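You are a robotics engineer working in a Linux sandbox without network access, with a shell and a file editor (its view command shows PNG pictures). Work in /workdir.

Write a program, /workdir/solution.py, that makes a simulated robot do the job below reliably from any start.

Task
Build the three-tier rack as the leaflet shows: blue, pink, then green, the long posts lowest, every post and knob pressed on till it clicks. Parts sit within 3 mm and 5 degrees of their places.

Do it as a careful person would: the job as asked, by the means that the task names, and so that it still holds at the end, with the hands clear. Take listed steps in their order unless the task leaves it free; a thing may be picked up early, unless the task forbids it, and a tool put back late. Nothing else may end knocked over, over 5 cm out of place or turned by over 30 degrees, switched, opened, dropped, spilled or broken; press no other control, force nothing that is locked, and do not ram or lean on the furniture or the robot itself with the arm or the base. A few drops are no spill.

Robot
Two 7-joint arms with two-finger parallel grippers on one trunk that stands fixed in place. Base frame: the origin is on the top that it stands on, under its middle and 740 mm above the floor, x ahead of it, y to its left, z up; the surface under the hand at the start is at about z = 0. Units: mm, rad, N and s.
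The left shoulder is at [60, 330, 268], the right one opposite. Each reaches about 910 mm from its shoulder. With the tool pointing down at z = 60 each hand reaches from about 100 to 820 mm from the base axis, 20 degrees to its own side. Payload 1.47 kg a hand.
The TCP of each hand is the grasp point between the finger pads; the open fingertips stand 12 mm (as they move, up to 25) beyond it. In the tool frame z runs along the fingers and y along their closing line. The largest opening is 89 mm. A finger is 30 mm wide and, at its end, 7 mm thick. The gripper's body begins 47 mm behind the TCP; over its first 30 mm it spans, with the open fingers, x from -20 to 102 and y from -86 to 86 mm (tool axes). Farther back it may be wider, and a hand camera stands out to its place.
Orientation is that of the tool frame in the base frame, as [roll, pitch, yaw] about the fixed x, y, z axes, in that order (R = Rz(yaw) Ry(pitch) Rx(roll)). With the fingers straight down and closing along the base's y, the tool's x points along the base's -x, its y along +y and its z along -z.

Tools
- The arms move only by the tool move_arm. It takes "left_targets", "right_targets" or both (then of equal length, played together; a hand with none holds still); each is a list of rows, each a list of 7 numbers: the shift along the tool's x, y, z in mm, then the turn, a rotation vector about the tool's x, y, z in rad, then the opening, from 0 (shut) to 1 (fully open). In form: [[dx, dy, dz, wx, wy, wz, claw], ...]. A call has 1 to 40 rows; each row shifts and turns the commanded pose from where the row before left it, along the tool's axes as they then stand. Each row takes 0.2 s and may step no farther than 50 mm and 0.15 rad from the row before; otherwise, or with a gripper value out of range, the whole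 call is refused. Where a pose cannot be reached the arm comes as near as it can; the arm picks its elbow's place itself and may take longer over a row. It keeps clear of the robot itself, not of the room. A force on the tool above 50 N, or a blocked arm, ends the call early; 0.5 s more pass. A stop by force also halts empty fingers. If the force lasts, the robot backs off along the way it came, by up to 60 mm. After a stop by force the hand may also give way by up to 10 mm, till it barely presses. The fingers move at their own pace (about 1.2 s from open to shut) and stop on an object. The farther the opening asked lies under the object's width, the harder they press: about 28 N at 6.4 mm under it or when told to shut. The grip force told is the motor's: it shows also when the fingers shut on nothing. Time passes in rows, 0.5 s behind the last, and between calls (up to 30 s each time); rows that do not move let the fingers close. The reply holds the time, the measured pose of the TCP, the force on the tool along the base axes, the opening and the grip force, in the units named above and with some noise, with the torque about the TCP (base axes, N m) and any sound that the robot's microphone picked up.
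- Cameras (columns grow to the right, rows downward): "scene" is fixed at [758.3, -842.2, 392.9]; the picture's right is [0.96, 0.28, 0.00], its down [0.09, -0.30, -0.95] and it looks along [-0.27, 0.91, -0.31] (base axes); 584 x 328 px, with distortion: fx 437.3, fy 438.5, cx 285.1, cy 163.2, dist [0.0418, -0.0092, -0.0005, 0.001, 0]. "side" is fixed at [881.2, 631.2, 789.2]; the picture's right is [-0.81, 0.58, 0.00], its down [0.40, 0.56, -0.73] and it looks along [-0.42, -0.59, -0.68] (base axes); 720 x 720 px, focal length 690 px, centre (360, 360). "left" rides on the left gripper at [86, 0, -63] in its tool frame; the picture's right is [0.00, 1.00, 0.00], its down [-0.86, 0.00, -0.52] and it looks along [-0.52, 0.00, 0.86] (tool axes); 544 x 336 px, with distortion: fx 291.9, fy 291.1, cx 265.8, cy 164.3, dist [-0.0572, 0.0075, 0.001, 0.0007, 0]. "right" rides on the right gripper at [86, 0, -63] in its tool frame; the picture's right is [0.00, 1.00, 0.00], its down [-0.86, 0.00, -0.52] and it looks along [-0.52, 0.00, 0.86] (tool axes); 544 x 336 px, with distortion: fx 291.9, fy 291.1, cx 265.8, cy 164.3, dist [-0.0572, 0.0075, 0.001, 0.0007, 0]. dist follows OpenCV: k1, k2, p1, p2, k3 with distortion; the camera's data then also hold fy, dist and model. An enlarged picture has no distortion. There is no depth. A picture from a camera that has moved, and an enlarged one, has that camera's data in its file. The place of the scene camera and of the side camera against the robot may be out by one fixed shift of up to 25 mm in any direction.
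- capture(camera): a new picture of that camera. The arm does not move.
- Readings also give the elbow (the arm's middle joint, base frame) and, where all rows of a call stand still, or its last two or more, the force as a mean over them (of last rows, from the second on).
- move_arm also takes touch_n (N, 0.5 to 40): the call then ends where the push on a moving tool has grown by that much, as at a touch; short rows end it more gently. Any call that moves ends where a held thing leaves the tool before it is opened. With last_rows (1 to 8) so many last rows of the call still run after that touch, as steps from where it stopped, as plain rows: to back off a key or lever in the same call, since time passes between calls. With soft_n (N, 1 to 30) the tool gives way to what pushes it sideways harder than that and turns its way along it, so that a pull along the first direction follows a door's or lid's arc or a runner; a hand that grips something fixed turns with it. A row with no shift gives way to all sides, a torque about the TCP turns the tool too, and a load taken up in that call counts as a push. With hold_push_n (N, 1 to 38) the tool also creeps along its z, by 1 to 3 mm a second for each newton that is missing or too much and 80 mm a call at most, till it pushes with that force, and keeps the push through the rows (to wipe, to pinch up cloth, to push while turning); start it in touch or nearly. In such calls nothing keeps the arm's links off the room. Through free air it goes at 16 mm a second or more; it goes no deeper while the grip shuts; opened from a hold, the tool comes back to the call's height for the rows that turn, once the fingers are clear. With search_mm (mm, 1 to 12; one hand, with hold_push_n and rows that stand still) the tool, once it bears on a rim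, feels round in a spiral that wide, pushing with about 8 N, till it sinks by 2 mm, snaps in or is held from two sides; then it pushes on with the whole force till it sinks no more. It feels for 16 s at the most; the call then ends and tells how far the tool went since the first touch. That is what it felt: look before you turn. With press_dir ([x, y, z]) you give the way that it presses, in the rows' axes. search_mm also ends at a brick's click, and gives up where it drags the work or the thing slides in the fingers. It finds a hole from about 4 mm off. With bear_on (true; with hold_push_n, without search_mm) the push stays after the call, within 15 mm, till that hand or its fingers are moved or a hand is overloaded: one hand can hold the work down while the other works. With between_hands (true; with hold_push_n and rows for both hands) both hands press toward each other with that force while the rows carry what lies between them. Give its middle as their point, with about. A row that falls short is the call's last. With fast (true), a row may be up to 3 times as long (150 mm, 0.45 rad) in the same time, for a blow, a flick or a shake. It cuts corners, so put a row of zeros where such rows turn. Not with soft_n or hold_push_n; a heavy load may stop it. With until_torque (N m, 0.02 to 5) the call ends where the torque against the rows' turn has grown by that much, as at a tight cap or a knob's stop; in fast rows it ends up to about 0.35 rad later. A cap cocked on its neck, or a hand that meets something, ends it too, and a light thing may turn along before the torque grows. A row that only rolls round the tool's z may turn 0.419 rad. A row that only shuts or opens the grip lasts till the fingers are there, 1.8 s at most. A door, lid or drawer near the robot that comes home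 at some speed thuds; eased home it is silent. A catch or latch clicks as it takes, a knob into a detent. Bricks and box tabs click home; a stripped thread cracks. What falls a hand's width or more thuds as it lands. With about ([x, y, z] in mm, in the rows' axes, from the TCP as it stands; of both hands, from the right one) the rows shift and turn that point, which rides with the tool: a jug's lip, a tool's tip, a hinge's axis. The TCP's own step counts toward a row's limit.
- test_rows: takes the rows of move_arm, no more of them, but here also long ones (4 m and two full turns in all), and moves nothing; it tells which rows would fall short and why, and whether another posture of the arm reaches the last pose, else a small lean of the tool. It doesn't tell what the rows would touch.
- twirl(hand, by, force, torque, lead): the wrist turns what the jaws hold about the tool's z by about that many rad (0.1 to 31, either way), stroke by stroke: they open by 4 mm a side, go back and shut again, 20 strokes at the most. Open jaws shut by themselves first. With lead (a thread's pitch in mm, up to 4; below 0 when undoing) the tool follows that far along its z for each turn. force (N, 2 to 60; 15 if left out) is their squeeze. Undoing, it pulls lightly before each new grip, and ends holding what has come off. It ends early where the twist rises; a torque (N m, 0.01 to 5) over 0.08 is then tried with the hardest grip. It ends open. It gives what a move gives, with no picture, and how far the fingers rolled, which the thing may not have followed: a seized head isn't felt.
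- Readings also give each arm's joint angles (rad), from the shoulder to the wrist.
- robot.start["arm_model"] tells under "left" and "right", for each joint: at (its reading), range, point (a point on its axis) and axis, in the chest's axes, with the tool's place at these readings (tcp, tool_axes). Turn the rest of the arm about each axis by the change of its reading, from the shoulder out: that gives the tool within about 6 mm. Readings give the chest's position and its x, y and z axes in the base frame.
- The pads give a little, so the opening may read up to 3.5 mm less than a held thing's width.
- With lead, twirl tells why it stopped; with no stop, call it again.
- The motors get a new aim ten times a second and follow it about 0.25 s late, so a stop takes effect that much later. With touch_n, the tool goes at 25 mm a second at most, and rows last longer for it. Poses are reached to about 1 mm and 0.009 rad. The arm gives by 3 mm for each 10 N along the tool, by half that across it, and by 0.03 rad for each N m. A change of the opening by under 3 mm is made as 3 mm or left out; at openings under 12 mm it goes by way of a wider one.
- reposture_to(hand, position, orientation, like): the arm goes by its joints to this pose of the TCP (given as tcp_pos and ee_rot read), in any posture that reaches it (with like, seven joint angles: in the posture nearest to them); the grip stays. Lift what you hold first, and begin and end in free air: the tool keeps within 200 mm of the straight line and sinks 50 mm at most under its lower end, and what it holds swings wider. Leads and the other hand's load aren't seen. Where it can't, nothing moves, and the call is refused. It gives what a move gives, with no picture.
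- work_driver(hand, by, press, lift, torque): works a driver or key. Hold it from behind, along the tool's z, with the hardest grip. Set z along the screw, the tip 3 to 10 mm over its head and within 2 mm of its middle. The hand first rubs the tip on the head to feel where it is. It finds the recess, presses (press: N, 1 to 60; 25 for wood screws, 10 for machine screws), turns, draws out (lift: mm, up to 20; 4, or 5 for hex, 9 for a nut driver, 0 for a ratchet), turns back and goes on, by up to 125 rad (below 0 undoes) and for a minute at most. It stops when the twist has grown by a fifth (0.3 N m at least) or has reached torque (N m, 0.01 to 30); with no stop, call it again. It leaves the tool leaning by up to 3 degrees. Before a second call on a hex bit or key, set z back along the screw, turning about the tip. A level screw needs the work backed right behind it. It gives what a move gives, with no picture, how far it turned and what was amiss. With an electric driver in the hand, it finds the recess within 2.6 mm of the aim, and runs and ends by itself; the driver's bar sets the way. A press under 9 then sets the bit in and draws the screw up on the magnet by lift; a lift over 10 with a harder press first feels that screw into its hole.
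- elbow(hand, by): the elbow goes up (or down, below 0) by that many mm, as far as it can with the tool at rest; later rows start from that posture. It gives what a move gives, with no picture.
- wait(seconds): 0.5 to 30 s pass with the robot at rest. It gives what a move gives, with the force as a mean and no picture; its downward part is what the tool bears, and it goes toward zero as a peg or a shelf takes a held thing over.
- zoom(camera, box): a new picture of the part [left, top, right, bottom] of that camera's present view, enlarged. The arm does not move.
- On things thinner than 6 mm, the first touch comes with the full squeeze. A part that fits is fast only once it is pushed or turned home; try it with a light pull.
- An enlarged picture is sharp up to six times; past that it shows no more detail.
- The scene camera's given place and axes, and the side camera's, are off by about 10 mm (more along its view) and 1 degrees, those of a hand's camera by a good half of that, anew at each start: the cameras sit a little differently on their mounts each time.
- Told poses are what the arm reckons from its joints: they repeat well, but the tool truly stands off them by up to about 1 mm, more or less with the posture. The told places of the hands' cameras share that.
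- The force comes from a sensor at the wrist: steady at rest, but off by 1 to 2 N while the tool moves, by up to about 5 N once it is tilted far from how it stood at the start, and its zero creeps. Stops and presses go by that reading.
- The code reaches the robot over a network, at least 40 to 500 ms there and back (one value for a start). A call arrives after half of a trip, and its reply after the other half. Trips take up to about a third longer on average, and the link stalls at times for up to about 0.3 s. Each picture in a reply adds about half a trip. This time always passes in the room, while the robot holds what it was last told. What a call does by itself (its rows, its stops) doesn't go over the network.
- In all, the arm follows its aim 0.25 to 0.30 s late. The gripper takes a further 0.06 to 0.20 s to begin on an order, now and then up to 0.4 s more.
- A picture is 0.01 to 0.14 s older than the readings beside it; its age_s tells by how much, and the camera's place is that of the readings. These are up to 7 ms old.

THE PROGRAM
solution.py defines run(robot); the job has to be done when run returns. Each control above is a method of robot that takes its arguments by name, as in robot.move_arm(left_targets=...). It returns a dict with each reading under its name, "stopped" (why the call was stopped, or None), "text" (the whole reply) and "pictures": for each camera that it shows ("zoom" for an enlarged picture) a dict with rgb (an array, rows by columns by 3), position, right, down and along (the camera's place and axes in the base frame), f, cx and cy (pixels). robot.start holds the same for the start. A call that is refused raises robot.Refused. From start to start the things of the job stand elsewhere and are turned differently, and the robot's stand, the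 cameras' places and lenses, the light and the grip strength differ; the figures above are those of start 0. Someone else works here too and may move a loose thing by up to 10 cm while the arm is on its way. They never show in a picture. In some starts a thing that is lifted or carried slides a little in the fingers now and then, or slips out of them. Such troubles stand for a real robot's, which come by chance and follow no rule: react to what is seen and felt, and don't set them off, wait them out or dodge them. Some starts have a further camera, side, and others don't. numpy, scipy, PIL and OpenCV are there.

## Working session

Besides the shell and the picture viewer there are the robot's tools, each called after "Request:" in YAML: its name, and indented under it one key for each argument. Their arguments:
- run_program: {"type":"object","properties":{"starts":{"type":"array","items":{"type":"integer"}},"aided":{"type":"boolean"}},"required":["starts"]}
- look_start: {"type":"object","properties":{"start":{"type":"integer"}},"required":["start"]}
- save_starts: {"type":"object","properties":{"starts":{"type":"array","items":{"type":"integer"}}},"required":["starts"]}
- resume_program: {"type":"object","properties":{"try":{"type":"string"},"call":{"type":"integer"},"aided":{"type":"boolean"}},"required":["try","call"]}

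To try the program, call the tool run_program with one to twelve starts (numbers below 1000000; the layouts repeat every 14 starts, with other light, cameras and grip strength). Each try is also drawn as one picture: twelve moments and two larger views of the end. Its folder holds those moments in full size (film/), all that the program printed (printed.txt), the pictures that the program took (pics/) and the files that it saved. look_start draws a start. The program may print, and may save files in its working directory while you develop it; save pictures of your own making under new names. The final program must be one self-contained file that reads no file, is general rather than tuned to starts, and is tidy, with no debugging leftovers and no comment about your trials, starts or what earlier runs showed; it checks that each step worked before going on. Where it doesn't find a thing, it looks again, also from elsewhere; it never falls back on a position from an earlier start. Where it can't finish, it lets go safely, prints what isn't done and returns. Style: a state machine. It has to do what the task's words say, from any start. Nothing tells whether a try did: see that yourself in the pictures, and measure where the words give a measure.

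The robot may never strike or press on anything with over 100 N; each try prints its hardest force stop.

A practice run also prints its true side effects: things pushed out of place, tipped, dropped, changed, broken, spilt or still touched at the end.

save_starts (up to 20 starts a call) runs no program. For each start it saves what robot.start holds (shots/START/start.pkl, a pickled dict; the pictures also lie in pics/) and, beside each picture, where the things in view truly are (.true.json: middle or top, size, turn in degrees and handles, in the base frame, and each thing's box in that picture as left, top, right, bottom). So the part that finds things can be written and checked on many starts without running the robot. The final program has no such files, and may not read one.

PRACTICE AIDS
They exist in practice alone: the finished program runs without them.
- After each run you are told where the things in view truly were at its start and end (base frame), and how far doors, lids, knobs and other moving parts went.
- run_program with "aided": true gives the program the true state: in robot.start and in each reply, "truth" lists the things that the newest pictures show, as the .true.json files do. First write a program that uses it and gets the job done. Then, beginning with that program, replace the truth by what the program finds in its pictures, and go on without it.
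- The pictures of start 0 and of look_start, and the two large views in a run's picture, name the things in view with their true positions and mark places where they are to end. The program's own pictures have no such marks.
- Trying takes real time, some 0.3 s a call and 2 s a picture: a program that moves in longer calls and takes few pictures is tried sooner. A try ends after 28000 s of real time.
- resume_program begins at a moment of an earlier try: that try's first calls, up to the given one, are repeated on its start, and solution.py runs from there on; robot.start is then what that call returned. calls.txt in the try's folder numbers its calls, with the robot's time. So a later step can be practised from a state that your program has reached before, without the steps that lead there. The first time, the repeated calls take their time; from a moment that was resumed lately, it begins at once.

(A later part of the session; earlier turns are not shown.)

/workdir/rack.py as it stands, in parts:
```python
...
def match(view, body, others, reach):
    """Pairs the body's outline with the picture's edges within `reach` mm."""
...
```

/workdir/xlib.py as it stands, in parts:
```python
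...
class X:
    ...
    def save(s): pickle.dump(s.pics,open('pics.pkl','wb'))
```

View /workdir/runs/021_start143/film.png

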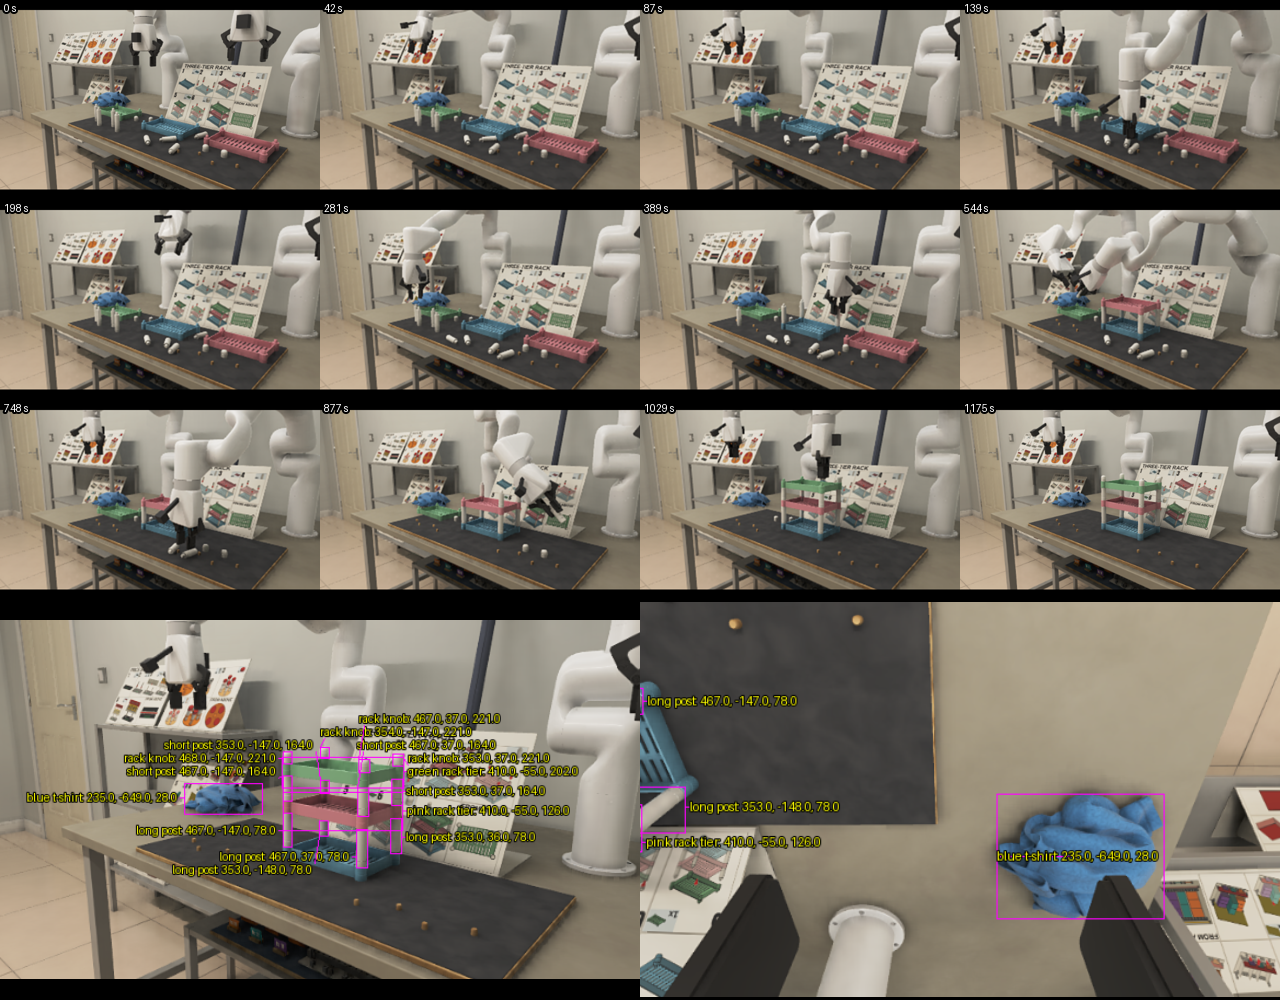

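```bash
cd /workdir && awk '$2>120 && $2<160' runs/021_start143/calls.txt; ls runs/021_start143/pics | sed -n 1,70p | grep png | tr '\n' ' '
```

```text
55 130.7 s move_arm
56 131.1 s zoom
57 133.1 s move_arm
58 135.6 s move_arm
59 137.1 s wait
60 138.6 s wait
61 140.3 s move_arm
62 141.8 s wait
63 146.0 s move_arm
64 147.6 s move_arm
65 149.8 s move_arm
66 150.2 s zoom
67 152.9 s move_arm
68 153.3 s zoom
69 156.0 s move_arm
70 156.4 s zoom
71 159.1 s move_arm
72 159.5 s zoom
000_left.png 000_right.png 000_scene.png 000_side.png 001_left.png 002_right.png 012_zoom.png 014_zoom.png 017_zoom.png 019_zoom.png 022_zoom.png 026_zoom.png 028_zoom.png 031_zoom.png 033_zoom.png 036_zoom.png 040_zoom.png 043_zoom.png 045_zoom.png 048_zoom.png 050_zoom.png 055_zoom.png 058_zoom.png 060_zoom.png 063_zoom.png 065_zoom.png 073_zoom.png 085_zoom.png 087_zoom.png 090_zoom.png 092_zoom.png 094_zoom.png 097_zoom.png 099_zoom.png 109_zoom.png 
```

```bash
cd /workdir && python3 -c "
from PIL import Image
a=Image.open('runs/021_start143/pics/073_zoom.png'); b=Image.open('runs/021_start143/film/03_139s.png')
print(a.size,b.size)
b=b.crop((170,130,400,300)).resize((690,510),Image.LANCZOS)
a=a.resize((int(a.size[0]*510/a.size[1]),510))
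m=Image.new('RGB',(a.size[0]+690,510)); m.paste(a,(0,0)); m.paste(b,(a.size[0],0)); m.save('v/m143.png')
"; cat runs/021_start143/pics/073_zoom.json | head -c 700
```

```text
(544, 333) (640, 400)
{"position": [578.5, -32.6, 157.2], "right": [-0.5582, -0.8297, 0.0027], "down": [-0.7097, 0.4792, 0.5164], "along": [-0.4297, 0.2863, -0.8563], "f": 358.3, "cx": 261.3, "cy": 194.1, "age_s": 0.03}
```

View /workdir/v/m143.png

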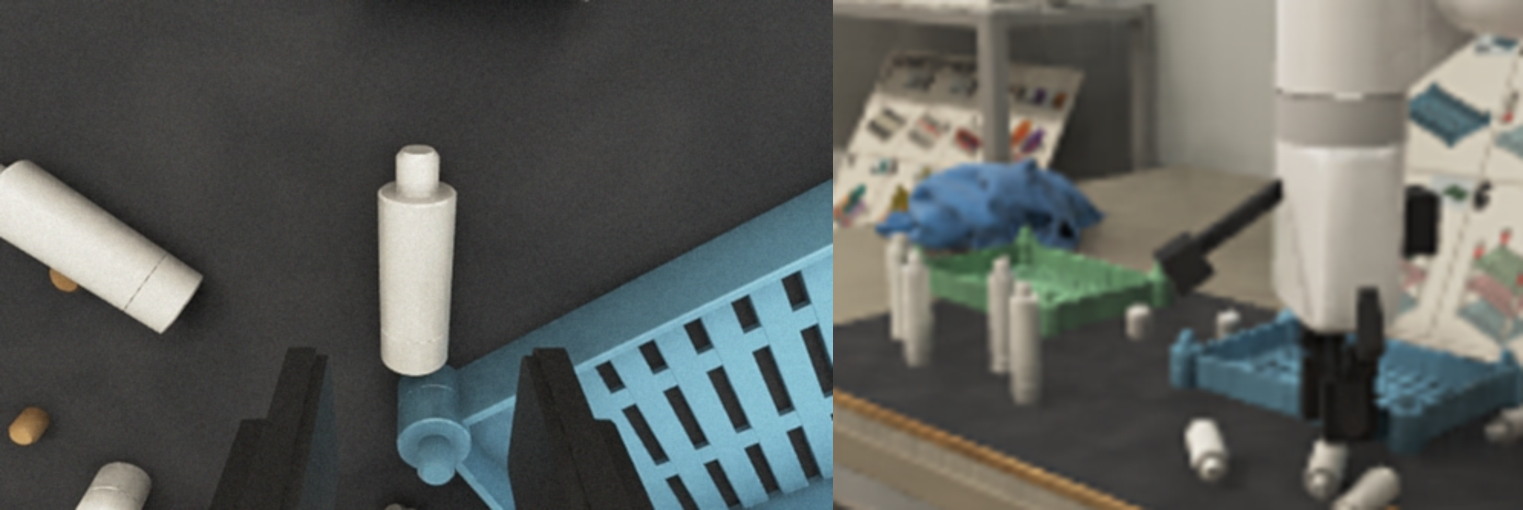

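Request:
run_program:
  starts: [146,147,148,149,150,151]

```text
start 146: the program ran to its end; ended at 803 s after 464 calls; force stops 0; side effects: none; picture: runs/022_start146/film.png
truly, at the start (base frame, mm): pink rack tier middle [384.0, 261.0, 30.0], turned 75.0 degrees; green rack tier middle [433.0, -295.0, 30.0], turned -87.0 degrees; long post middle [560.0, -205.0, 52.0], turned -90.0 degrees; long post middle [530.0, -265.0, 52.0], turned -90.0 degrees; long post middle [560.0, -325.0, 52.0], turned -90.0 degrees; long post middle [530.0, -385.0, 52.0], turned -90.0 degrees; short post middle [525.0, 203.0, 21.0], turned -97.0 degrees; short post middle [493.0, 238.0, 21.0], turned 44.0 degrees; short post middle [592.0, 264.0, 22.0], turned -89.0 degrees; short post middle [481.0, 78.0, 22.0], turned 127.0 degrees; rack knob middle [574.0, -102.0, 23.0], turned 95.0 degrees; rack knob middle [517.0, 17.0, 23.0], turned 167.0 degrees; rack knob middle [341.0, 92.0, 23.0], turned 123.0 degrees; rack knob middle [524.0, -55.0, 23.0], turned 145.0 degrees; blue rack tier middle [410.0, -55.0, 30.0], turned 90.0 degrees; black kit board middle [460.0, -55.0, 11.0], turned 90.0 degrees
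truly, at the end (base frame, mm): pink rack tier middle [411.0, -55.0, 126.0], turned -90.0 degrees; green rack tier middle [411.0, -55.0, 202.0], turned 90.0 degrees; long post middle [354.0, -148.0, 78.0], turned -91.0 degrees; long post middle [468.0, -148.0, 78.0], turned -91.0 degrees; long post middle [468.0, 36.0, 78.0], turned -91.0 degrees; long post middle [354.0, 36.0, 78.0], turned -91.0 degrees; short post middle [354.0, -147.0, 164.0], turned 153.0 degrees; short post middle [468.0, -147.0, 164.0], turned 40.0 degrees; short post middle [354.0, 37.0, 164.0], turned 176.0 degrees; short post middle [468.0, 37.0, 164.0], turned 153.0 degrees; rack knob middle [354.0, -147.0, 221.0], turned 89.0 degrees; rack knob middle [354.0, 37.0, 221.0], turned 122.0 degrees; rack knob middle [468.0, 37.0, 221.0], turned -11.0 degrees; rack knob middle [468.0, -147.0, 221.0], turned -141.0 degrees; blue t-shirt middle [235.0, -649.0, 28.0], its own corners (two of the hem, then the upper outer ends) [[298.0, -667.0, 2.0], [269.0, -580.0, 2.0], [239.0, -553.0, 1.0], [279.0, -731.0, 1.0]], the middle of its top edge [135.0, -628.0, 2.0], 20% lying open
The rack is built.

start 147: the program ran to its end; ended at 752 s after 462 calls; force stops 0; side effects: none; picture: runs/022_start147/film.png
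truly, at the start (base frame, mm): pink rack tier middle [390.0, 325.0, 30.0], turned 90.0 degrees; green rack tier middle [376.0, -254.0, 30.0], turned -5.0 degrees; long post middle [560.0, -105.0, 52.0], turned -90.0 degrees; long post middle [530.0, -165.0, 52.0], turned -90.0 degrees; long post middle [560.0, -225.0, 52.0], turned -90.0 degrees; long post middle [530.0, -285.0, 52.0], turned -90.0 degrees; short post middle [498.0, 319.0, 22.0], turned -156.0 degrees; short post middle [580.0, 155.0, 22.0], turned 116.0 degrees; short post middle [573.0, 278.0, 22.0], turned 81.0 degrees; short post middle [510.0, 181.0, 22.0], turned -51.0 degrees; rack knob middle [539.0, 133.0, 23.0], turned -22.0 degrees; rack knob middle [542.0, 27.0, 23.0], turned -152.0 degrees; rack knob middle [382.0, -83.0, 23.0], turned 92.0 degrees; rack knob middle [575.0, 197.0, 23.0], turned 61.0 degrees; three-tier rack leaflet middle [160.0, -31.0, 133.0], turned 90.0 degrees; blue rack tier middle [410.0, 45.0, 30.0], turned 90.0 degrees
truly, at the end (base frame, mm): pink rack tier middle [411.0, 43.0, 126.0], turned -90.0 degrees; green rack tier middle [412.0, 43.0, 202.0], turned -90.0 degrees; long post middle [354.0, 135.0, 78.0], turned -91.0 degrees; long post middle [467.0, -50.0, 78.0], turned -91.0 degrees; long post middle [353.0, -49.0, 78.0], turned -91.0 degrees; long post middle [468.0, 134.0, 78.0], turned -93.0 degrees; short post middle [355.0, 135.0, 164.0], turned 153.0 degrees; short post middle [353.0, -49.0, 164.0], turned 154.0 degrees; short post middle [467.0, -50.0, 164.0], turned 153.0 degrees; short post middle [469.0, 134.0, 164.0], turned 177.0 degrees; rack knob middle [354.0, -49.0, 221.0], turned -52.0 degrees; rack knob middle [469.0, 134.0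, 221.0], turned 131.0 degrees; rack knob middle [468.0, -50.0, 221.0], turned -117.0 degrees; rack knob middle [355.0, 135.0, 221.0], turned 2.0 degrees; blue t-shirt middle [235.0, -549.0, 28.0], its own corners (two of the hem, then the upper outer ends) [[298.0, -567.0, 2.0], [269.0, -480.0, 2.0], [239.0, -453.0, 1.0], [279.0, -631.0, 1.0]], the middle of its top edge [135.0, -528.0, 2.0], 20% lying open
The rack is built.

start 148: the program ran to its end; ended at 1081 s after 541 calls; force stops 0; side effects: none; picture: runs/022_start148/film.png
truly, at the start (base frame, mm): pink rack tier middle [390.0, 225.0, 30.0], turned 90.0 degrees; green rack tier middle [364.0, -404.0, 30.0], turned -59.0 degrees; long post middle [560.0, -205.0, 52.0], turned -90.0 degrees; long post middle [530.0, -265.0, 52.0], turned -90.0 degrees; long post middle [560.0, -325.0, 52.0], turned -90.0 degrees; long post middle [530.0, -385.0, 52.0], turned -90.0 degrees; short post middle [521.0, -87.0, 22.0], turned -94.0 degrees; short post middle [575.0, 52.0, 22.0], turned 132.0 degrees; short post middle [523.0, 108.0, 22.0], turned 52.0 degrees; short post middle [494.0, 165.0, 22.0], turned 9.0 degrees; rack knob middle [520.0, 46.0, 23.0], turned -28.0 degrees; rack knob middle [509.0, -26.0, 23.0], turned -25.0 degrees; rack knob middle [580.0, 93.0, 23.0], turned -100.0 degrees; rack knob middle [395.0, 73.0, 23.0], turned -27.0 degrees; blue rack tier middle [410.0, -55.0, 30.0], turned 90.0 degrees; black kit board middle [460.0, -55.0, 11.0], turned 90.0 degrees
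truly, at the end (base frame, mm): pink rack tier middle [410.0, -55.0, 126.0], turned -90.0 degrees; green rack tier middle [410.0, -55.0, 202.0], turned 90.0 degrees; long post middle [354.0, -147.0, 78.0], turned -90.0 degrees; long post middle [468.0, -147.0, 78.0], turned -90.0 degrees; long post middle [467.0, 37.0, 78.0], turned -91.0 degrees; long post middle [353.0, 37.0, 78.0], turned -90.0 degrees; short post middle [353.0, 37.0, 164.0], turned -153.0 degrees; short post middle [354.0, -147.0, 164.0], turned 153.0 degrees; short post middle [467.0, 37.0, 164.0], turned 154.0 degrees; short post middle [468.0, -147.0, 164.0], turned -94.0 degrees; rack knob middle [467.0, 37.0, 221.0], turned -72.0 degrees; rack knob middle [354.0, -148.0, 221.0], turned 34.0 degrees; rack knob middle [353.0, 36.0, 221.0], turned -159.0 degrees; rack knob middle [468.0, -147.0, 221.0], turned -27.0 degrees; blue t-shirt middle [235.0, -649.0, 28.0], its own corners (two of the hem, then the upper outer ends) [[298.0, -667.0, 2.0], [269.0, -580.0, 2.0], [239.0, -553.0, 1.0], [279.0, -731.0, 1.0]], the middle of its top edge [135.0, -628.0, 2.0], 20% lying open
PICK: the left hand did not get hold of the short post
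The rack is built.

start 149: the program ran to its end; ended at 753 s after 458 calls; force stops 0; side effects: none; picture: runs/022_start149/film.png
truly, at the start (base frame, mm): pink rack tier middle [315.0, 380.0, 30.0], turned 163.0 degrees; green rack tier middle [361.0, -269.0, 30.0], turned 87.0 degrees; long post middle [560.0, -105.0, 52.0], turned -90.0 degrees; long post middle [530.0, -165.0, 52.0], turned -90.0 degrees; long post middle [560.0, -225.0, 52.0], turned -90.0 degrees; long post middle [530.0, -285.0, 52.0], turned -90.0 degrees; short post middle [470.0, 183.0, 22.0], turned 147.0 degrees; short post middle [379.0, 213.0, 22.0], turned -177.0 degrees; short post middle [535.0, 338.0, 22.0], turned -143.0 degrees; short post middle [447.0, 231.0, 22.0], turned -35.0 degrees; rack knob middle [418.0, -107.0, 23.0], turned 77.0 degrees; rack knob middle [505.0, -120.0, 23.0], turned 168.0 degrees; rack knob middle [579.0, 132.0, 23.0], turned 179.0 degrees; rack knob middle [543.0, -29.0, 23.0], turned 145.0 degrees; blue rack tier middle [410.0, 45.0, 30.0], turned 90.0 degrees; three-tier rack leaflet middle [166.0, 4.0, 133.0], turned 91.0 degrees
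truly, at the end (base frame, mm): pink rack tier middle [410.0, 46.0, 126.0], turned -90.0 degrees; green rack tier middle [410.0, 46.0, 202.0], turned -90.0 degrees; long post middle [353.0, 138.0, 78.0], turned -92.0 degrees; long post middle [467.0, -46.0, 78.0], turned -91.0 degrees; long post middle [467.0, 138.0, 78.0], turned -91.0 degrees; long post middle [353.0, -46.0, 78.0], turned -91.0 degrees; short post middle [352.0, -46.0, 164.0], turned 172.0 degrees; short post middle [467.0, 138.0, 164.0], turned 153.0 degrees; short post middle [466.0, -46.0, 164.0], turned 175.0 degrees; short post middle [353.0, 138.0, 164.0], turned 177.0 degrees; rack knob middle [467.0, 138.0, 221.0], turned 78.0 degrees; rack knob middle [353.0, -46.0, 221.0], turned -118.0 degrees; rack knob middle [353.0, 138.0, 221.0], turned 180.0 degrees; rack knob middle [467.0, -46.0, 221.0], turned 159.0 degrees; blue t-shirt middle [235.0, -549.0, 28.0], its own corners (two of the hem, then the upper outer ends) [[298.0, -567.0, 2.0], [269.0, -480.0, 2.0], [239.0, -453.0, 1.0], [279.0, -631.0, 1.0]], the middle of its top edge [135.0, -528.0, 2.0], 20% lying open
The rack is built.

start 150: the program ran to its end; ended at 794 s after 477 calls; force stops 0; side effects: none; picture: runs/022_start150/film.png
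truly, at the start (base frame, mm): pink rack tier middle [341.0, 303.0, 30.0], turned -3.0 degrees; green rack tier middle [345.0, -300.0, 30.0], turned 178.0 degrees; long post middle [560.0, -155.0, 52.0], turned -90.0 degrees; long post middle [530.0, -215.0, 52.0], turned -90.0 degrees; long post middle [560.0, -275.0, 52.0], turned -90.0 degrees; long post middle [530.0, -335.0, 52.0], turned -90.0 degrees; short post middle [587.0, 287.0, 22.0], turned -130.0 degrees; short post middle [372.0, 186.0, 22.0], turned 102.0 degrees; short post middle [527.0, 263.0, 22.0], turned 117.0 degrees; short post middle [544.0, 145.0, 21.0], turned -172.0 degrees; rack knob middle [531.0, 49.0, 23.0], turned 2.0 degrees; rack knob middle [583.0, -81.0, 23.0], turned 127.0 degrees; rack knob middle [447.0, 163.0, 23.0], turned -87.0 degrees; rack knob middle [527.0, -66.0, 23.0], turned 80.0 degrees; blue rack tier middle [410.0, -5.0, 30.0], turned 90.0 degrees; three-tier rack leaflet middle [175.0, -5.0, 133.0], turned 90.0 degrees
truly, at the end (base frame, mm): pink rack tier middle [410.0, -5.0, 126.0], turned 90.0 degrees; green rack tier middle [410.0, -5.0, 202.0], turned 90.0 degrees; long post middle [353.0, -97.0, 78.0], turned -91.0 degrees; long post middle [353.0, 87.0, 78.0], turned -91.0 degrees; long post middle [467.0, 87.0, 78.0], turned -91.0 degrees; long post middle [467.0, -97.0, 78.0], turned -91.0 degrees; short post middle [467.0, -97.0, 164.0], turned 176.0 degrees; short post middle [353.0, 87.0, 164.0], turned 177.0 degrees; short post middle [353.0, -97.0, 164.0], turned 154.0 degrees; short post middle [467.0, 87.0, 164.0], turned 154.0 degrees; rack knob middle [353.0, 87.0, 221.0], turned -42.0 degrees; rack knob middle [353.0, -97.0, 221.0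], turned 142.0 degrees; rack knob middle [467.0, 88.0, 221.0], turned 153.0 degrees; rack knob middle [467.0, -96.0, 221.0], turned 139.0 degrees; blue t-shirt middle [235.0, -599.0, 28.0], its own corners (two of the hem, then the upper outer ends) [[298.0, -617.0, 2.0], [269.0, -530.0, 2.0], [239.0, -503.0, 1.0], [279.0, -681.0, 1.0]], the middle of its top edge [135.0, -578.0, 2.0], 20% lying open
PICK: the right hand did not get hold of the knob
The rack is built.

start 151: the program ran to its end; ended at 921 s after 524 calls; force stops 0; side effects: none; picture: runs/022_start151/film.png
truly, at the start (base frame, mm): pink rack tier middle [338.0, 260.0, 30.0], turned -175.0 degrees; green rack tier middle [360.0, -400.0, 30.0], turned 122.0 degrees; long post middle [560.0, -205.0, 52.0], turned -90.0 degrees; long post middle [530.0, -265.0, 52.0], turned -90.0 degrees; long post middle [560.0, -325.0, 52.0], turned -90.0 degrees; long post middle [530.0, -385.0, 52.0], turned -90.0 degrees; short post middle [514.0, -131.0, 22.0], turned 134.0 degrees; short post middle [430.0, 98.0, 22.0], turned 78.0 degrees; short post middle [485.0, 274.0, 22.0], turned -21.0 degrees; short post middle [539.0, 108.0, 22.0], turned -111.0 degrees; rack knob middle [560.0, -163.0, 23.0], turned 46.0 degrees; rack knob middle [571.0, -11.0, 23.0], turned 6.0 degrees; rack knob middle [494.0, 100.0, 23.0], turned -135.0 degrees; rack knob middle [514.0, -51.0, 23.0], turned 23.0 degrees; blue rack tier middle [410.0, -55.0, 30.0], turned 90.0 degrees; black kit board middle [460.0, -55.0, 11.0], turned 90.0 degrees
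truly, at the end (base frame, mm): pink rack tier middle [409.0, -56.0, 126.0], turned -90.0 degrees; green rack tier middle [409.0, -56.0, 202.0], turned -90.0 degrees; long post middle [353.0, -148.0, 78.0], turned -90.0 degrees; long post middle [352.0, 36.0, 78.0], turned -90.0 degrees; long post middle [466.0, 37.0, 78.0], turned -90.0 degrees; long post middle [467.0, -147.0, 78.0], turned -90.0 degrees; short post middle [352.0, 36.0, 164.0], turned -176.0 degrees; short post middle [466.0, -148.0, 164.0], turned 153.0 degrees; short post middle [352.0, -148.0, 164.0], turned 173.0 degrees; short post middle [466.0, 36.0, 164.0], turned 125.0 degrees; rack knob middle [466.0, -148.0, 221.0], turned 45.0 degrees; rack knob middle [352.0, -148.0, 221.0], turned 5.0 degrees; rack knob middle [351.0, 36.0, 221.0], turned -135.0 degrees; rack knob middle [465.0, 36.0, 221.0], turned 66.0 degrees; blue t-shirt middle [235.0, -649.0, 28.0], its own corners (two of the hem, then the upper outer ends) [[298.0, -667.0, 2.0], [269.0, -580.0, 2.0], [239.0, -553.0, 1.0], [279.0, -731.0, 1.0]], the middle of its top edge [135.0, -628.0, 2.0], 20% lying open
PICK: the short post is not where it was
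The rack is built.
```

```bash
cd /workdir && md5sum solution.py rack.py && python3 -c "
from PIL import Image, ImageDraw
import glob
runs=sorted(glob.glob('runs/021_start*')+glob.glob('runs/022_start*'))
m=Image.new('RGB',(4*480,3*300))
for i,r in enumerate(runs):
    f=sorted(glob.glob(r+'/film/*.png'))[-1]
    a=Image.open(f).convert('RGB').resize((480,300),Image.LANCZOS)
    ImageDraw.Draw(a).text((4,2),r[-3:],fill='yellow')
    m.paste(a,(i%4*480,i//4*300))
m.save('v/ends12.png')
"; cat dev.py | head -120; cat devsol.py; cat ressol.py; cat resume.txt
```

```text
bd942829b14a78f3b045e4a4a8dbe2c3  solution.py
bd942829b14a78f3b045e4a4a8dbe2c3  rack.py
"""Development wrapper: logs calls and views of rack.py."""
import sys,pickle,time,numpy as np
sys.path.insert(0,'/workdir')
np.set_printoptions(precision=2,suppress=True,linewidth=220)
class Log:
    def __init__(s,rack,robot):
        s.f=open('log.txt','w'); s.views=[]; s.tag=''; s.t0=time.time(); s.truth=None
        act=rack.Link.act; look=rack.Arm.look
        def act2(self,control,**a):
            r=act(self,control,**a)
            if r.get('truth') is not None: s.truth=r['truth']
            if 'left_tcp_pos' in r:
                h=a.get('hand') or ('left' if 'left_targets' in a else 'right')
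                ex={k:v for k,v in r.items() if not k.startswith(('left_','right_','chest')) and k not in('text','truth','pictures','t') and 'joints allow' not in k and v is not None}
                o={k:v for k,v in a.items() if 'targets' not in k}
                fr=sys._getframe(1); names=[]
                while fr and fr.f_code.co_name!='run': names.append(fr.f_code.co_name); fr=fr.f_back
                s.say(' t%.1f'%r['t'],h[0],'<'.join(names[:4]).replace('play<',''),len(a.get(h+'_targets',[])),o or '',r[h+'_tcp_pos'],r[h+'_ee_rot'],'F',r[h+'_wrist_force'],'w',r[h+'_grip_width'],r[h+'_grasp_force'],'q',np.round(r[h+'_joint angles'],1).tolist(),'e',r[h+'_elbow'][2],ex or '')
            elif control=='test_rows':
                ex={k:v for k,v in r.items() if 'short' in k}
                if ex: s.say(' test',str(ex)[:200])
            return r
        def look2(self,*a,**k):
            v=look(self,*a,**k)
            s.views.append(dict(rgb=v.rgb,f=v.focal,cx=v.centre[0]+.5,cy=v.centre[1]+.5,position=v.told[:3,3],right=v.told[:3,0],down=v.told[:3,1],along=v.told[:3,2],mount=self.mount,width=self.width,error=self.camera_error,bias=self.bias,cam=self.side,tag=s.tag or sys._getframe(1).f_code.co_name,truth=s.truth))
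            v.index=len(s.views)-1; s.say(' view',v.index,s.views[-1]['tag'],'tool-read',v.tool[:3,3]-self.tool[:3,3])
            return v
        rack.Link.act=act2; rack.Arm.look=look2
    def say(s,*a): print(*a,file=s.f,flush=True)
    def close(s):
        pickle.dump(s.views,open('views.pkl','wb')); print('real %.0f s, %d views'%(time.time()-s.t0,len(s.views)))

def six(T):
    from scipy.spatial.transform import Rotation
    return np.r_[T[:3,3],np.degrees(Rotation.from_matrix(T[:3,:3]).as_rotvec())]
def run(robot,rack,hook=None):
    L=Log(rack,robot); align=rack.align; fits=[]
    def align2(views,body,spread,ranges=None,others=(),pivot=None):
        b,s=align(views,body,spread,ranges,others,pivot); fr=sys._getframe(1); names=[]
        while fr and fr.f_code.co_name!='run': names.append(fr.f_code.co_name); fr=fr.f_back
        names=[n for n in names if n not in('<genexpr>','best_fit','fit','g')]; who='<'.join(names[:2])
        if 'find_parts' not in names and not who.startswith('calibrate'):
            L.say('  fit%d'%len(fits),who,body.name,[v.index for v in views],'s %.2f'%s,'foot',b.foot,'d',b.foot-body.foot,'turn',six(b.pose@np.linalg.inv(body.pose))[3:],'axis',b.axis*100)
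            fits.append(dict(views=[v.index for v in views],body=body,result=b,spread=spread,ranges=ranges,others=list(others),pivot=pivot,who=who,support=s))
        return b,s
    rack.align=align2
    def wrap(name):
        f=getattr(rack.Builder,name)
        def g(self,*a,**k):
            L.say('==',name.upper(),self.grasp and (self.grasp.arm.side,self.grasp.body.name,self.grasp.body.foot,'merit %.1f'%self.grasp.merit,self.grasp.opening,self.purpose.__name__,'pitch %.2f'%np.arcsin(self.grasp.tool[2,0])) if name=='pick' else '')
            try: r=f(self,*a,**k)
            except rack.Trouble as e: L.say('!! TROUBLE',e); raise
            if name=='take_stock': L.say('stock',self.level,self.occupied,self.fixed,[(b.name,np.round(b.middle).tolist(),np.round(b.axis,1).tolist()) for b in self.loose+self.fixtures if b.name!='board'])
            if name=='tamp': L.say('TAMPED %.1f'%r)
            return r
        setattr(rack.Builder,name,g)
    for n in [s.name.lower() for s in rack.State if s.name!='DONE']+['take_stock','tamp']: wrap(n)
    lower=rack.Arm.lower_onto
    def lower2(self,place,search):
        r=lower(self,place,search); L.say('LOWER',self.load.name,'%.1f'%r,search,'off',self.carried.foot-place[:3,3],'F',self.force); return r
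    rack.Arm.lower_onto=lower2
    if hook: hook(L)
    try: rack.Builder(robot).run()
    finally: L.close(); pickle.dump(fits,open('fits.pkl','wb'))
import sys; sys.path.insert(0,'/workdir')
import rack,dev
rack.PATIENCE=12
def run(robot): dev.run(robot,rack)
import sys,glob; sys.path.insert(0,'/workdir')
import rack,dev,drop
rack.PATIENCE=9
def run(robot):
    C=[l.split() for l in open('/workdir/resume.txt') if l.strip()]
    t=lambda c: float(open(f'/workdir/runs/{c[0]}/calls.txt').read().split('\n%s '%c[1])[1].split()[0])
    r,n=min(C,key=lambda c: abs(t(c)-robot.start['t']))
    drop.restore(rack,sorted(glob.glob(f'/workdir/runs/{r}/snap/{n}_*.pkl'))[-1])
    dev.run(robot,rack,lambda L: drop.snapshots(rack,L,int(n)))
016_start110 664
016_start111 557
016_start114 360
```

View /workdir/v/ends12.png

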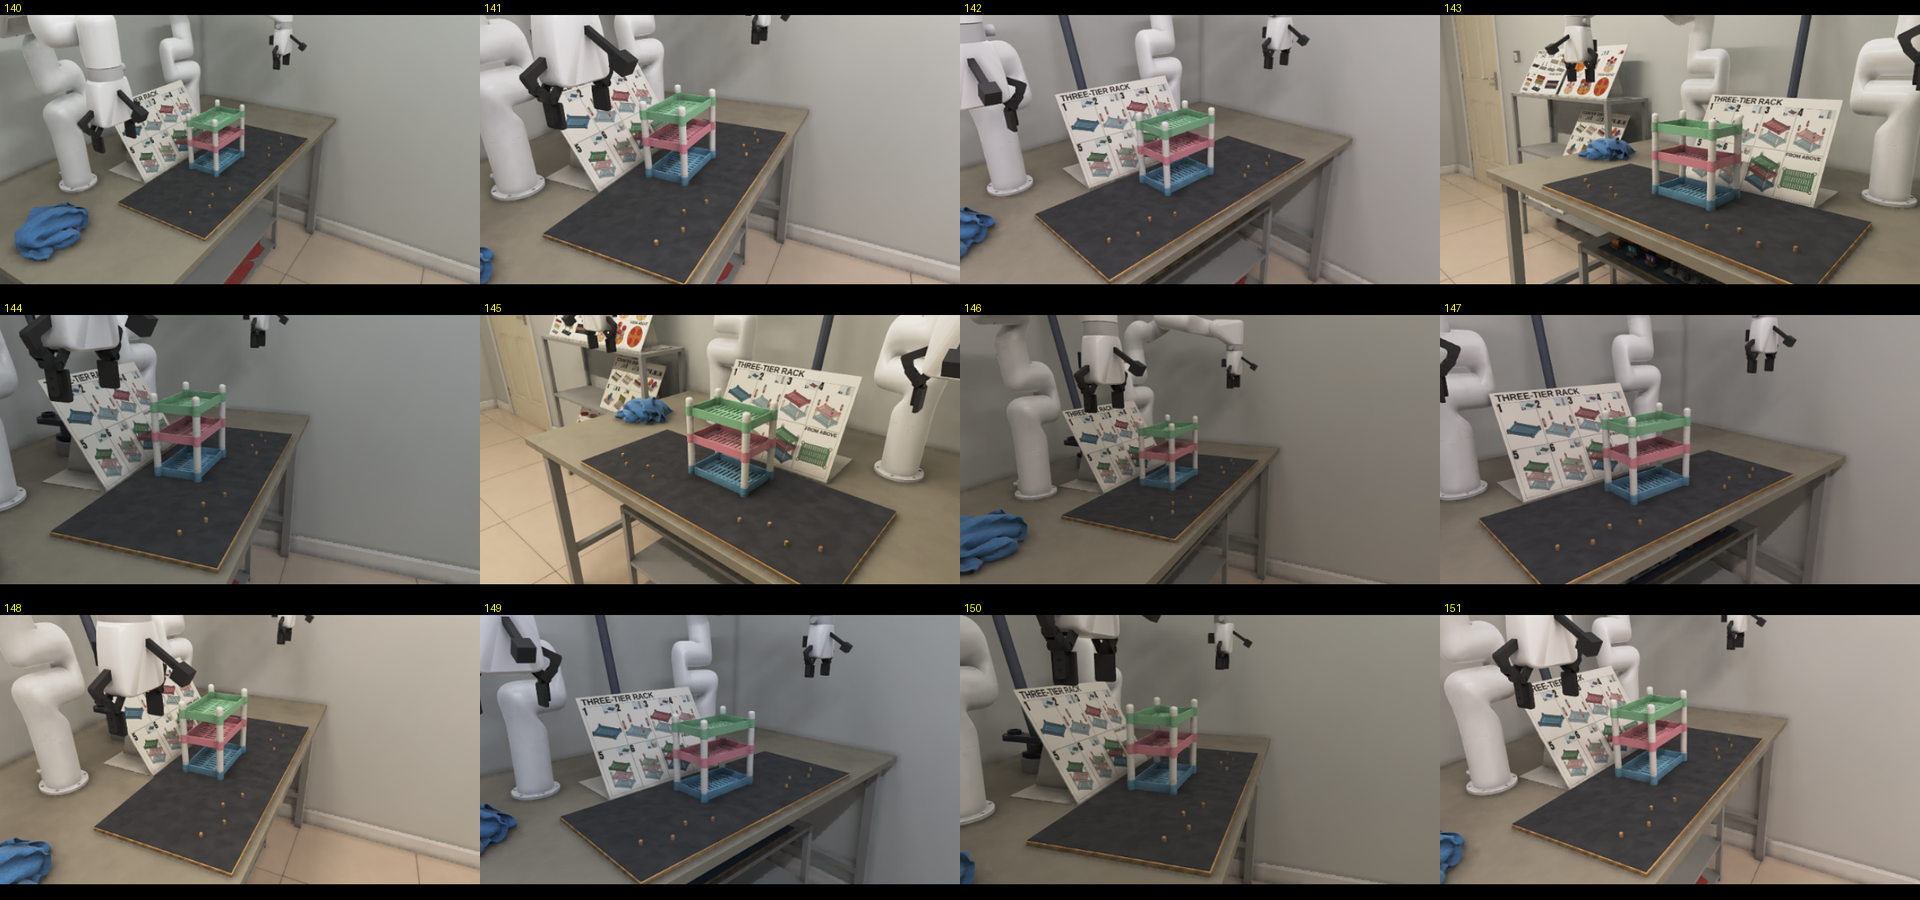

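```bash
cd /workdir && cat > solution.py <<'E'
def run(robot):
    s = robot.start
    print({k: s[k] for k in ("t", "stopped", "left_tcp_pos", "left_ee_rot", "left_wrist_force", "left_torque", "left_grip_width")})
    for cam in ("left", "scene"):
        r = robot.capture(camera=cam)
        print(cam, [(t.get("name"), t.get("middle")) for t in r["truth"] if "short" in str(t.get("name")) or "blue rack" in str(t.get("name"))])
E
```

```text
(no output)
```

Request:
resume_program:
  try: "021_start143"
  call: 58
  aided: true

```text
start 143: the program ran to its end; ended at 137 s after 2 calls; force stops 0; side effects: tiers short0 is still touched; picture: runs/023_start143/film.png
truly, at the start (base frame, mm): pink rack tier middle [390.0, 225.0, 30.0], turned 90.0 degrees; green rack tier middle [390.0, -397.0, 30.0], turned 86.0 degrees; long post middle [560.0, -205.0, 52.0], turned -90.0 degrees; long post middle [530.0, -265.0, 52.0], turned -90.0 degrees; long post middle [560.0, -325.0, 52.0], turned -90.0 degrees; long post middle [530.0, -385.0, 52.0], turned -90.0 degrees; short post middle [512.0, 14.0, 22.0], turned -35.0 degrees; short post middle [566.0, 81.0, 22.0], turned 14.0 degrees; short post middle [569.0, -32.0, 22.0], turned 50.0 degrees; short post middle [403.0, 82.0, 22.0], turned -11.0 degrees; rack knob middle [376.0, -192.0, 23.0], turned 164.0 degrees; rack knob middle [409.0, -254.0, 23.0], turned -122.0 degrees; rack knob middle [492.0, 154.0, 23.0], turned -13.0 degrees; rack knob middle [492.0, 218.0, 23.0], turned -127.0 degrees; blue rack tier middle [410.0, -55.0, 30.0], turned 90.0 degrees; black kit board middle [460.0, -55.0, 11.0], turned 90.0 degrees
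truly, at the end (base frame, mm): pink rack tier middle [390.0, 225.0, 30.0], turned 90.0 degrees; green rack tier middle [390.0, -397.0, 30.0], turned 86.0 degrees; long post middle [560.0, -205.0, 52.0], turned -90.0 degrees; long post middle [530.0, -265.0, 52.0], turned -90.0 degrees; long post middle [560.0, -325.0, 52.0], turned -90.0 degrees; long post middle [530.0, -385.0, 52.0], turned -90.0 degrees; short post middle [543.0, 35.0, 21.0], turned 122.0 degrees; short post middle [566.0, 79.0, 22.0], turned -76.0 degrees; short post middle [568.0, -32.0, 22.0], turned 140.0 degrees; short post middle [402.0, 81.0, 22.0], turned -101.0 degrees; rack knob middle [376.0, -192.0, 23.0], turned 164.0 degrees; rack knob middle [409.0, -254.0, 23.0], turned -122.0 degrees; rack knob middle [492.0, 154.0, 23.0], turned -13.0 degrees; rack knob middle [492.0, 218.0, 23.0], turned -127.0 degrees; black kit board middle [460.0, -55.0, 11.0], turned 90.0 degrees; blue rack tier middle [410.0, -55.0, 30.0], turned 90.0 degrees
{'t': 135.6, 'stopped': "stopped in row 8 (left hand): the force on the tool changed by as much as was asked; the commanded pose now lies on the row's line, as far along as the tool got", 'left_tcp_pos': [507.5, 16.2, 54.7], 'left_ee_rot': [3.14, -0.002, -0.592], 'left_wrist_force': [0.0, -0.2, 0.9], 'left_torque': [0.07, 0.0, -0.01], 'left_grip_width': 34.1}
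left [('short post', None), ('short post', None), ('short post', None), ('short post', None), ('blue rack tier', None)]
scene [('short post', None), ('short post', None), ('short post', None), ('short post', None), ('blue rack tier', None)]
```

```bash
cd /workdir && cp rack.py solution.py && md5sum solution.py && ls runs | tail -2 && ls runs/$(ls runs | tail -1)/pics | tail
```

```text
bd942829b14a78f3b045e4a4a8dbe2c3  solution.py
022_start151
023_start143
077_left.json
077_left.png
078_scene.json
078_scene.png
```

```bash
cd /workdir && cat > t17.py <<'E'
import numpy as np
# start: blue start, then end middles: pink, green, 4 long, 4 short, 4 knobs
D={140:((410,45),"409 46 409 46 352 -46 353 138 466 -47 467 137 352 -46 352 138 466 -46 466 138 466 138 466 -46 352 -46 352 138"),
141:((410,-55),"410 -55 410 -56 354 -147 353 37 467 38 468 -146 353 -147 467 -147 352 37 466 37 466 37 353 -148 467 -147 352 36"),
142:((410,45),"409 46 410 46 466 -46 352 -46 352 138 466 138 353 138 352 -46 466 -46 467 138 467 138 466 -46 352 -46 353 138"),
143:((410,-55),"410 -55 410 -55 467 -147 353 36 467 37 353 -148 353 37 467 -147 467 37 353 -147 468 -147 354 -147 467 37 353 37"),
144:((410,-5),"409 -5 409 -5 353 88 467 87 466 -97 352 -96 466 -97 352 -96 353 88 467 87 466 -98 467 86 352 -97 353 87"),
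145:((410,-5),"410 -5 410 -5 466 87 352 -97 352 87 466 -97 352 87 353 -97 467 -97 466 87 467 87 353 86 353 -98 467 -97"),
146:((410,-55),"411 -55 411 -55 354 -148 468 -148 468 36 354 36 354 -147 468 -147 354 37 468 37 354 -147 354 37 468 37 468 -147"),
147:((410,45),"411 43 412 43 354 135 467 -50 353 -49 468 134 355 135 353 -49 467 -50 469 134 354 -49 469 134 468 -50 355 135"),
148:((410,-55),"410 -55 410 -55 354 -147 468 -147 467 37 353 37 353 37 354 -147 467 37 468 -147 467 37 354 -148 353 36 468 -147"),
149:((410,45),"410 46 410 46 353 138 467 -46 467 138 353 -46 352 -46 467 138 466 -46 353 138 467 138 353 -46 353 138 467 -46"),
150:((410,-5),"410 -5 410 -5 353 -97 353 87 467 87 467 -97 467 -97 353 87 353 -97 467 87 353 87 353 -97 467 88 467 -96"),
151:((410,-55),"409 -56 409 -56 353 -148 352 36 466 37 467 -147 352 36 466 -148 352 -148 466 36 466 -148 352 -148 351 36 465 36")}
for s,(b,t) in D.items():
    P=np.array(t.split(),float).reshape(-1,2)-b; N=np.sign(P)*(57,92); N[:2]=0
    z=lambda a:a[:,0]+1j*a[:,1]; p,n=z(P),z(N); c=p[2:6].mean(); r=np.sum((p[2:6]-c)*n[2:6].conj()); r/=abs(r)
    print(s,'worst in the rack %.1f'%abs(p-c-r*n).max(),' worst from where blue started %.1f'%abs(p-n).max(),' rack shift %.1f turn %.2f deg'%(abs(c),np.degrees(np.angle(r))))
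E
python3 t17.py
cat > t18.py <<'E'
import re,glob,numpy as np,collections
S=collections.defaultdict(list)
for f in sorted(glob.glob('runs/01[469]_*/log.txt')+glob.glob('runs/020_*/log.txt')):
    last=None; ev=[]
    for l in open(f):
        if l.startswith('LOWER'): ev.append(re.match(r'LOWER (\D+?) -?\d',l)[1]+('*' if 'True' in l else ''))
        if l.startswith('!!'): ev.append('trouble')
        m=re.search(r'track_rack\S* rack .*foot \[(.*?)\]',l)
        if m:
            p=np.array(m[1].split(),float)[:2]
            if last is not None and ev: S['+'.join(ev)].append(p-last)
            last=p; ev=[]
for k,v in sorted(S.items(),key=lambda kv:-len(kv[1]))[:12]:
    v=np.array(v); d=np.linalg.norm(v,axis=1); print('%-40s n %3d mean %s rms %.2f max %.2f'%(k,len(v),v.mean(0).round(2),np.sqrt((d**2).mean()),d.max()))
E
python3 t18.py
```

```text
140 worst in the rack 1.4  worst from where blue started 1.4  rack shift 0.7 turn -0.36 deg
141 worst in the rack 1.6  worst from where blue started 1.4  rack shift 0.7 turn 0.36 deg
142 worst in the rack 1.0  worst from where blue started 1.4  rack shift 1.4 turn 0.00 deg
143 worst in the rack 1.0  worst from where blue started 1.0  rack shift 0.5 turn 0.14 deg
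144 worst in the rack 1.1  worst from where blue started 1.4  rack shift 0.7 turn -0.36 deg
145 worst in the rack 1.4  worst from where blue started 1.0  rack shift 1.0 turn 0.00 deg
146 worst in the rack 1.0  worst from where blue started 1.4  rack shift 1.4 turn 0.00 deg
147 worst in the rack 1.6  worst from where blue started 3.6  rack shift 2.5 turn -0.36 deg
148 worst in the rack 0.8  worst from where blue started 1.4  rack shift 0.5 turn 0.23 deg
149 worst in the rack 1.0  worst from where blue started 1.4  rack shift 1.0 turn 0.00 deg
150 worst in the rack 1.0  worst from where blue started 1.0  rack shift 0.0 turn 0.00 deg
151 worst in the rack 1.4  worst from where blue started 2.2  rack shift 0.7 turn 0.36 deg
short post                               n  88 mean [-0.01  0.02] rms 0.66 max 1.83
knob                                     n  83 mean [ 0.04 -0.11] rms 0.69 max 1.50
long post                                n  81 mean [ 0.06 -0.42] rms 0.70 max 1.53
green                                    n  15 mean [ 0.19 -0.51] rms 0.96 max 1.74
pink                                     n  14 mean [-0.19  0.35] rms 0.65 max 1.08
long post+trouble                        n  11 mean [ 0.06 -0.3 ] rms 0.74 max 1.32
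trouble                                  n   7 mean [-0.03 -0.08] rms 0.35 max 0.51
short post+trouble                       n   5 mean [0.33 0.42] rms 0.89 max 1.51
green+trouble+trouble+trouble            n   4 mean [-0.21 -0.56] rms 0.82 max 0.96
pink+trouble                             n   3 mean [-0.59 -0.33] rms 0.89 max 1.16
pink+pink                                n   3 mean [-0.05  0.22] rms 0.46 max 0.49
knob+trouble                             n   2 mean [ 0.2  -0.17] rms 0.70 max 0.78
```

```bash
cd /workdir && cmp solution.py rack.py && echo same
```

```text
same
```

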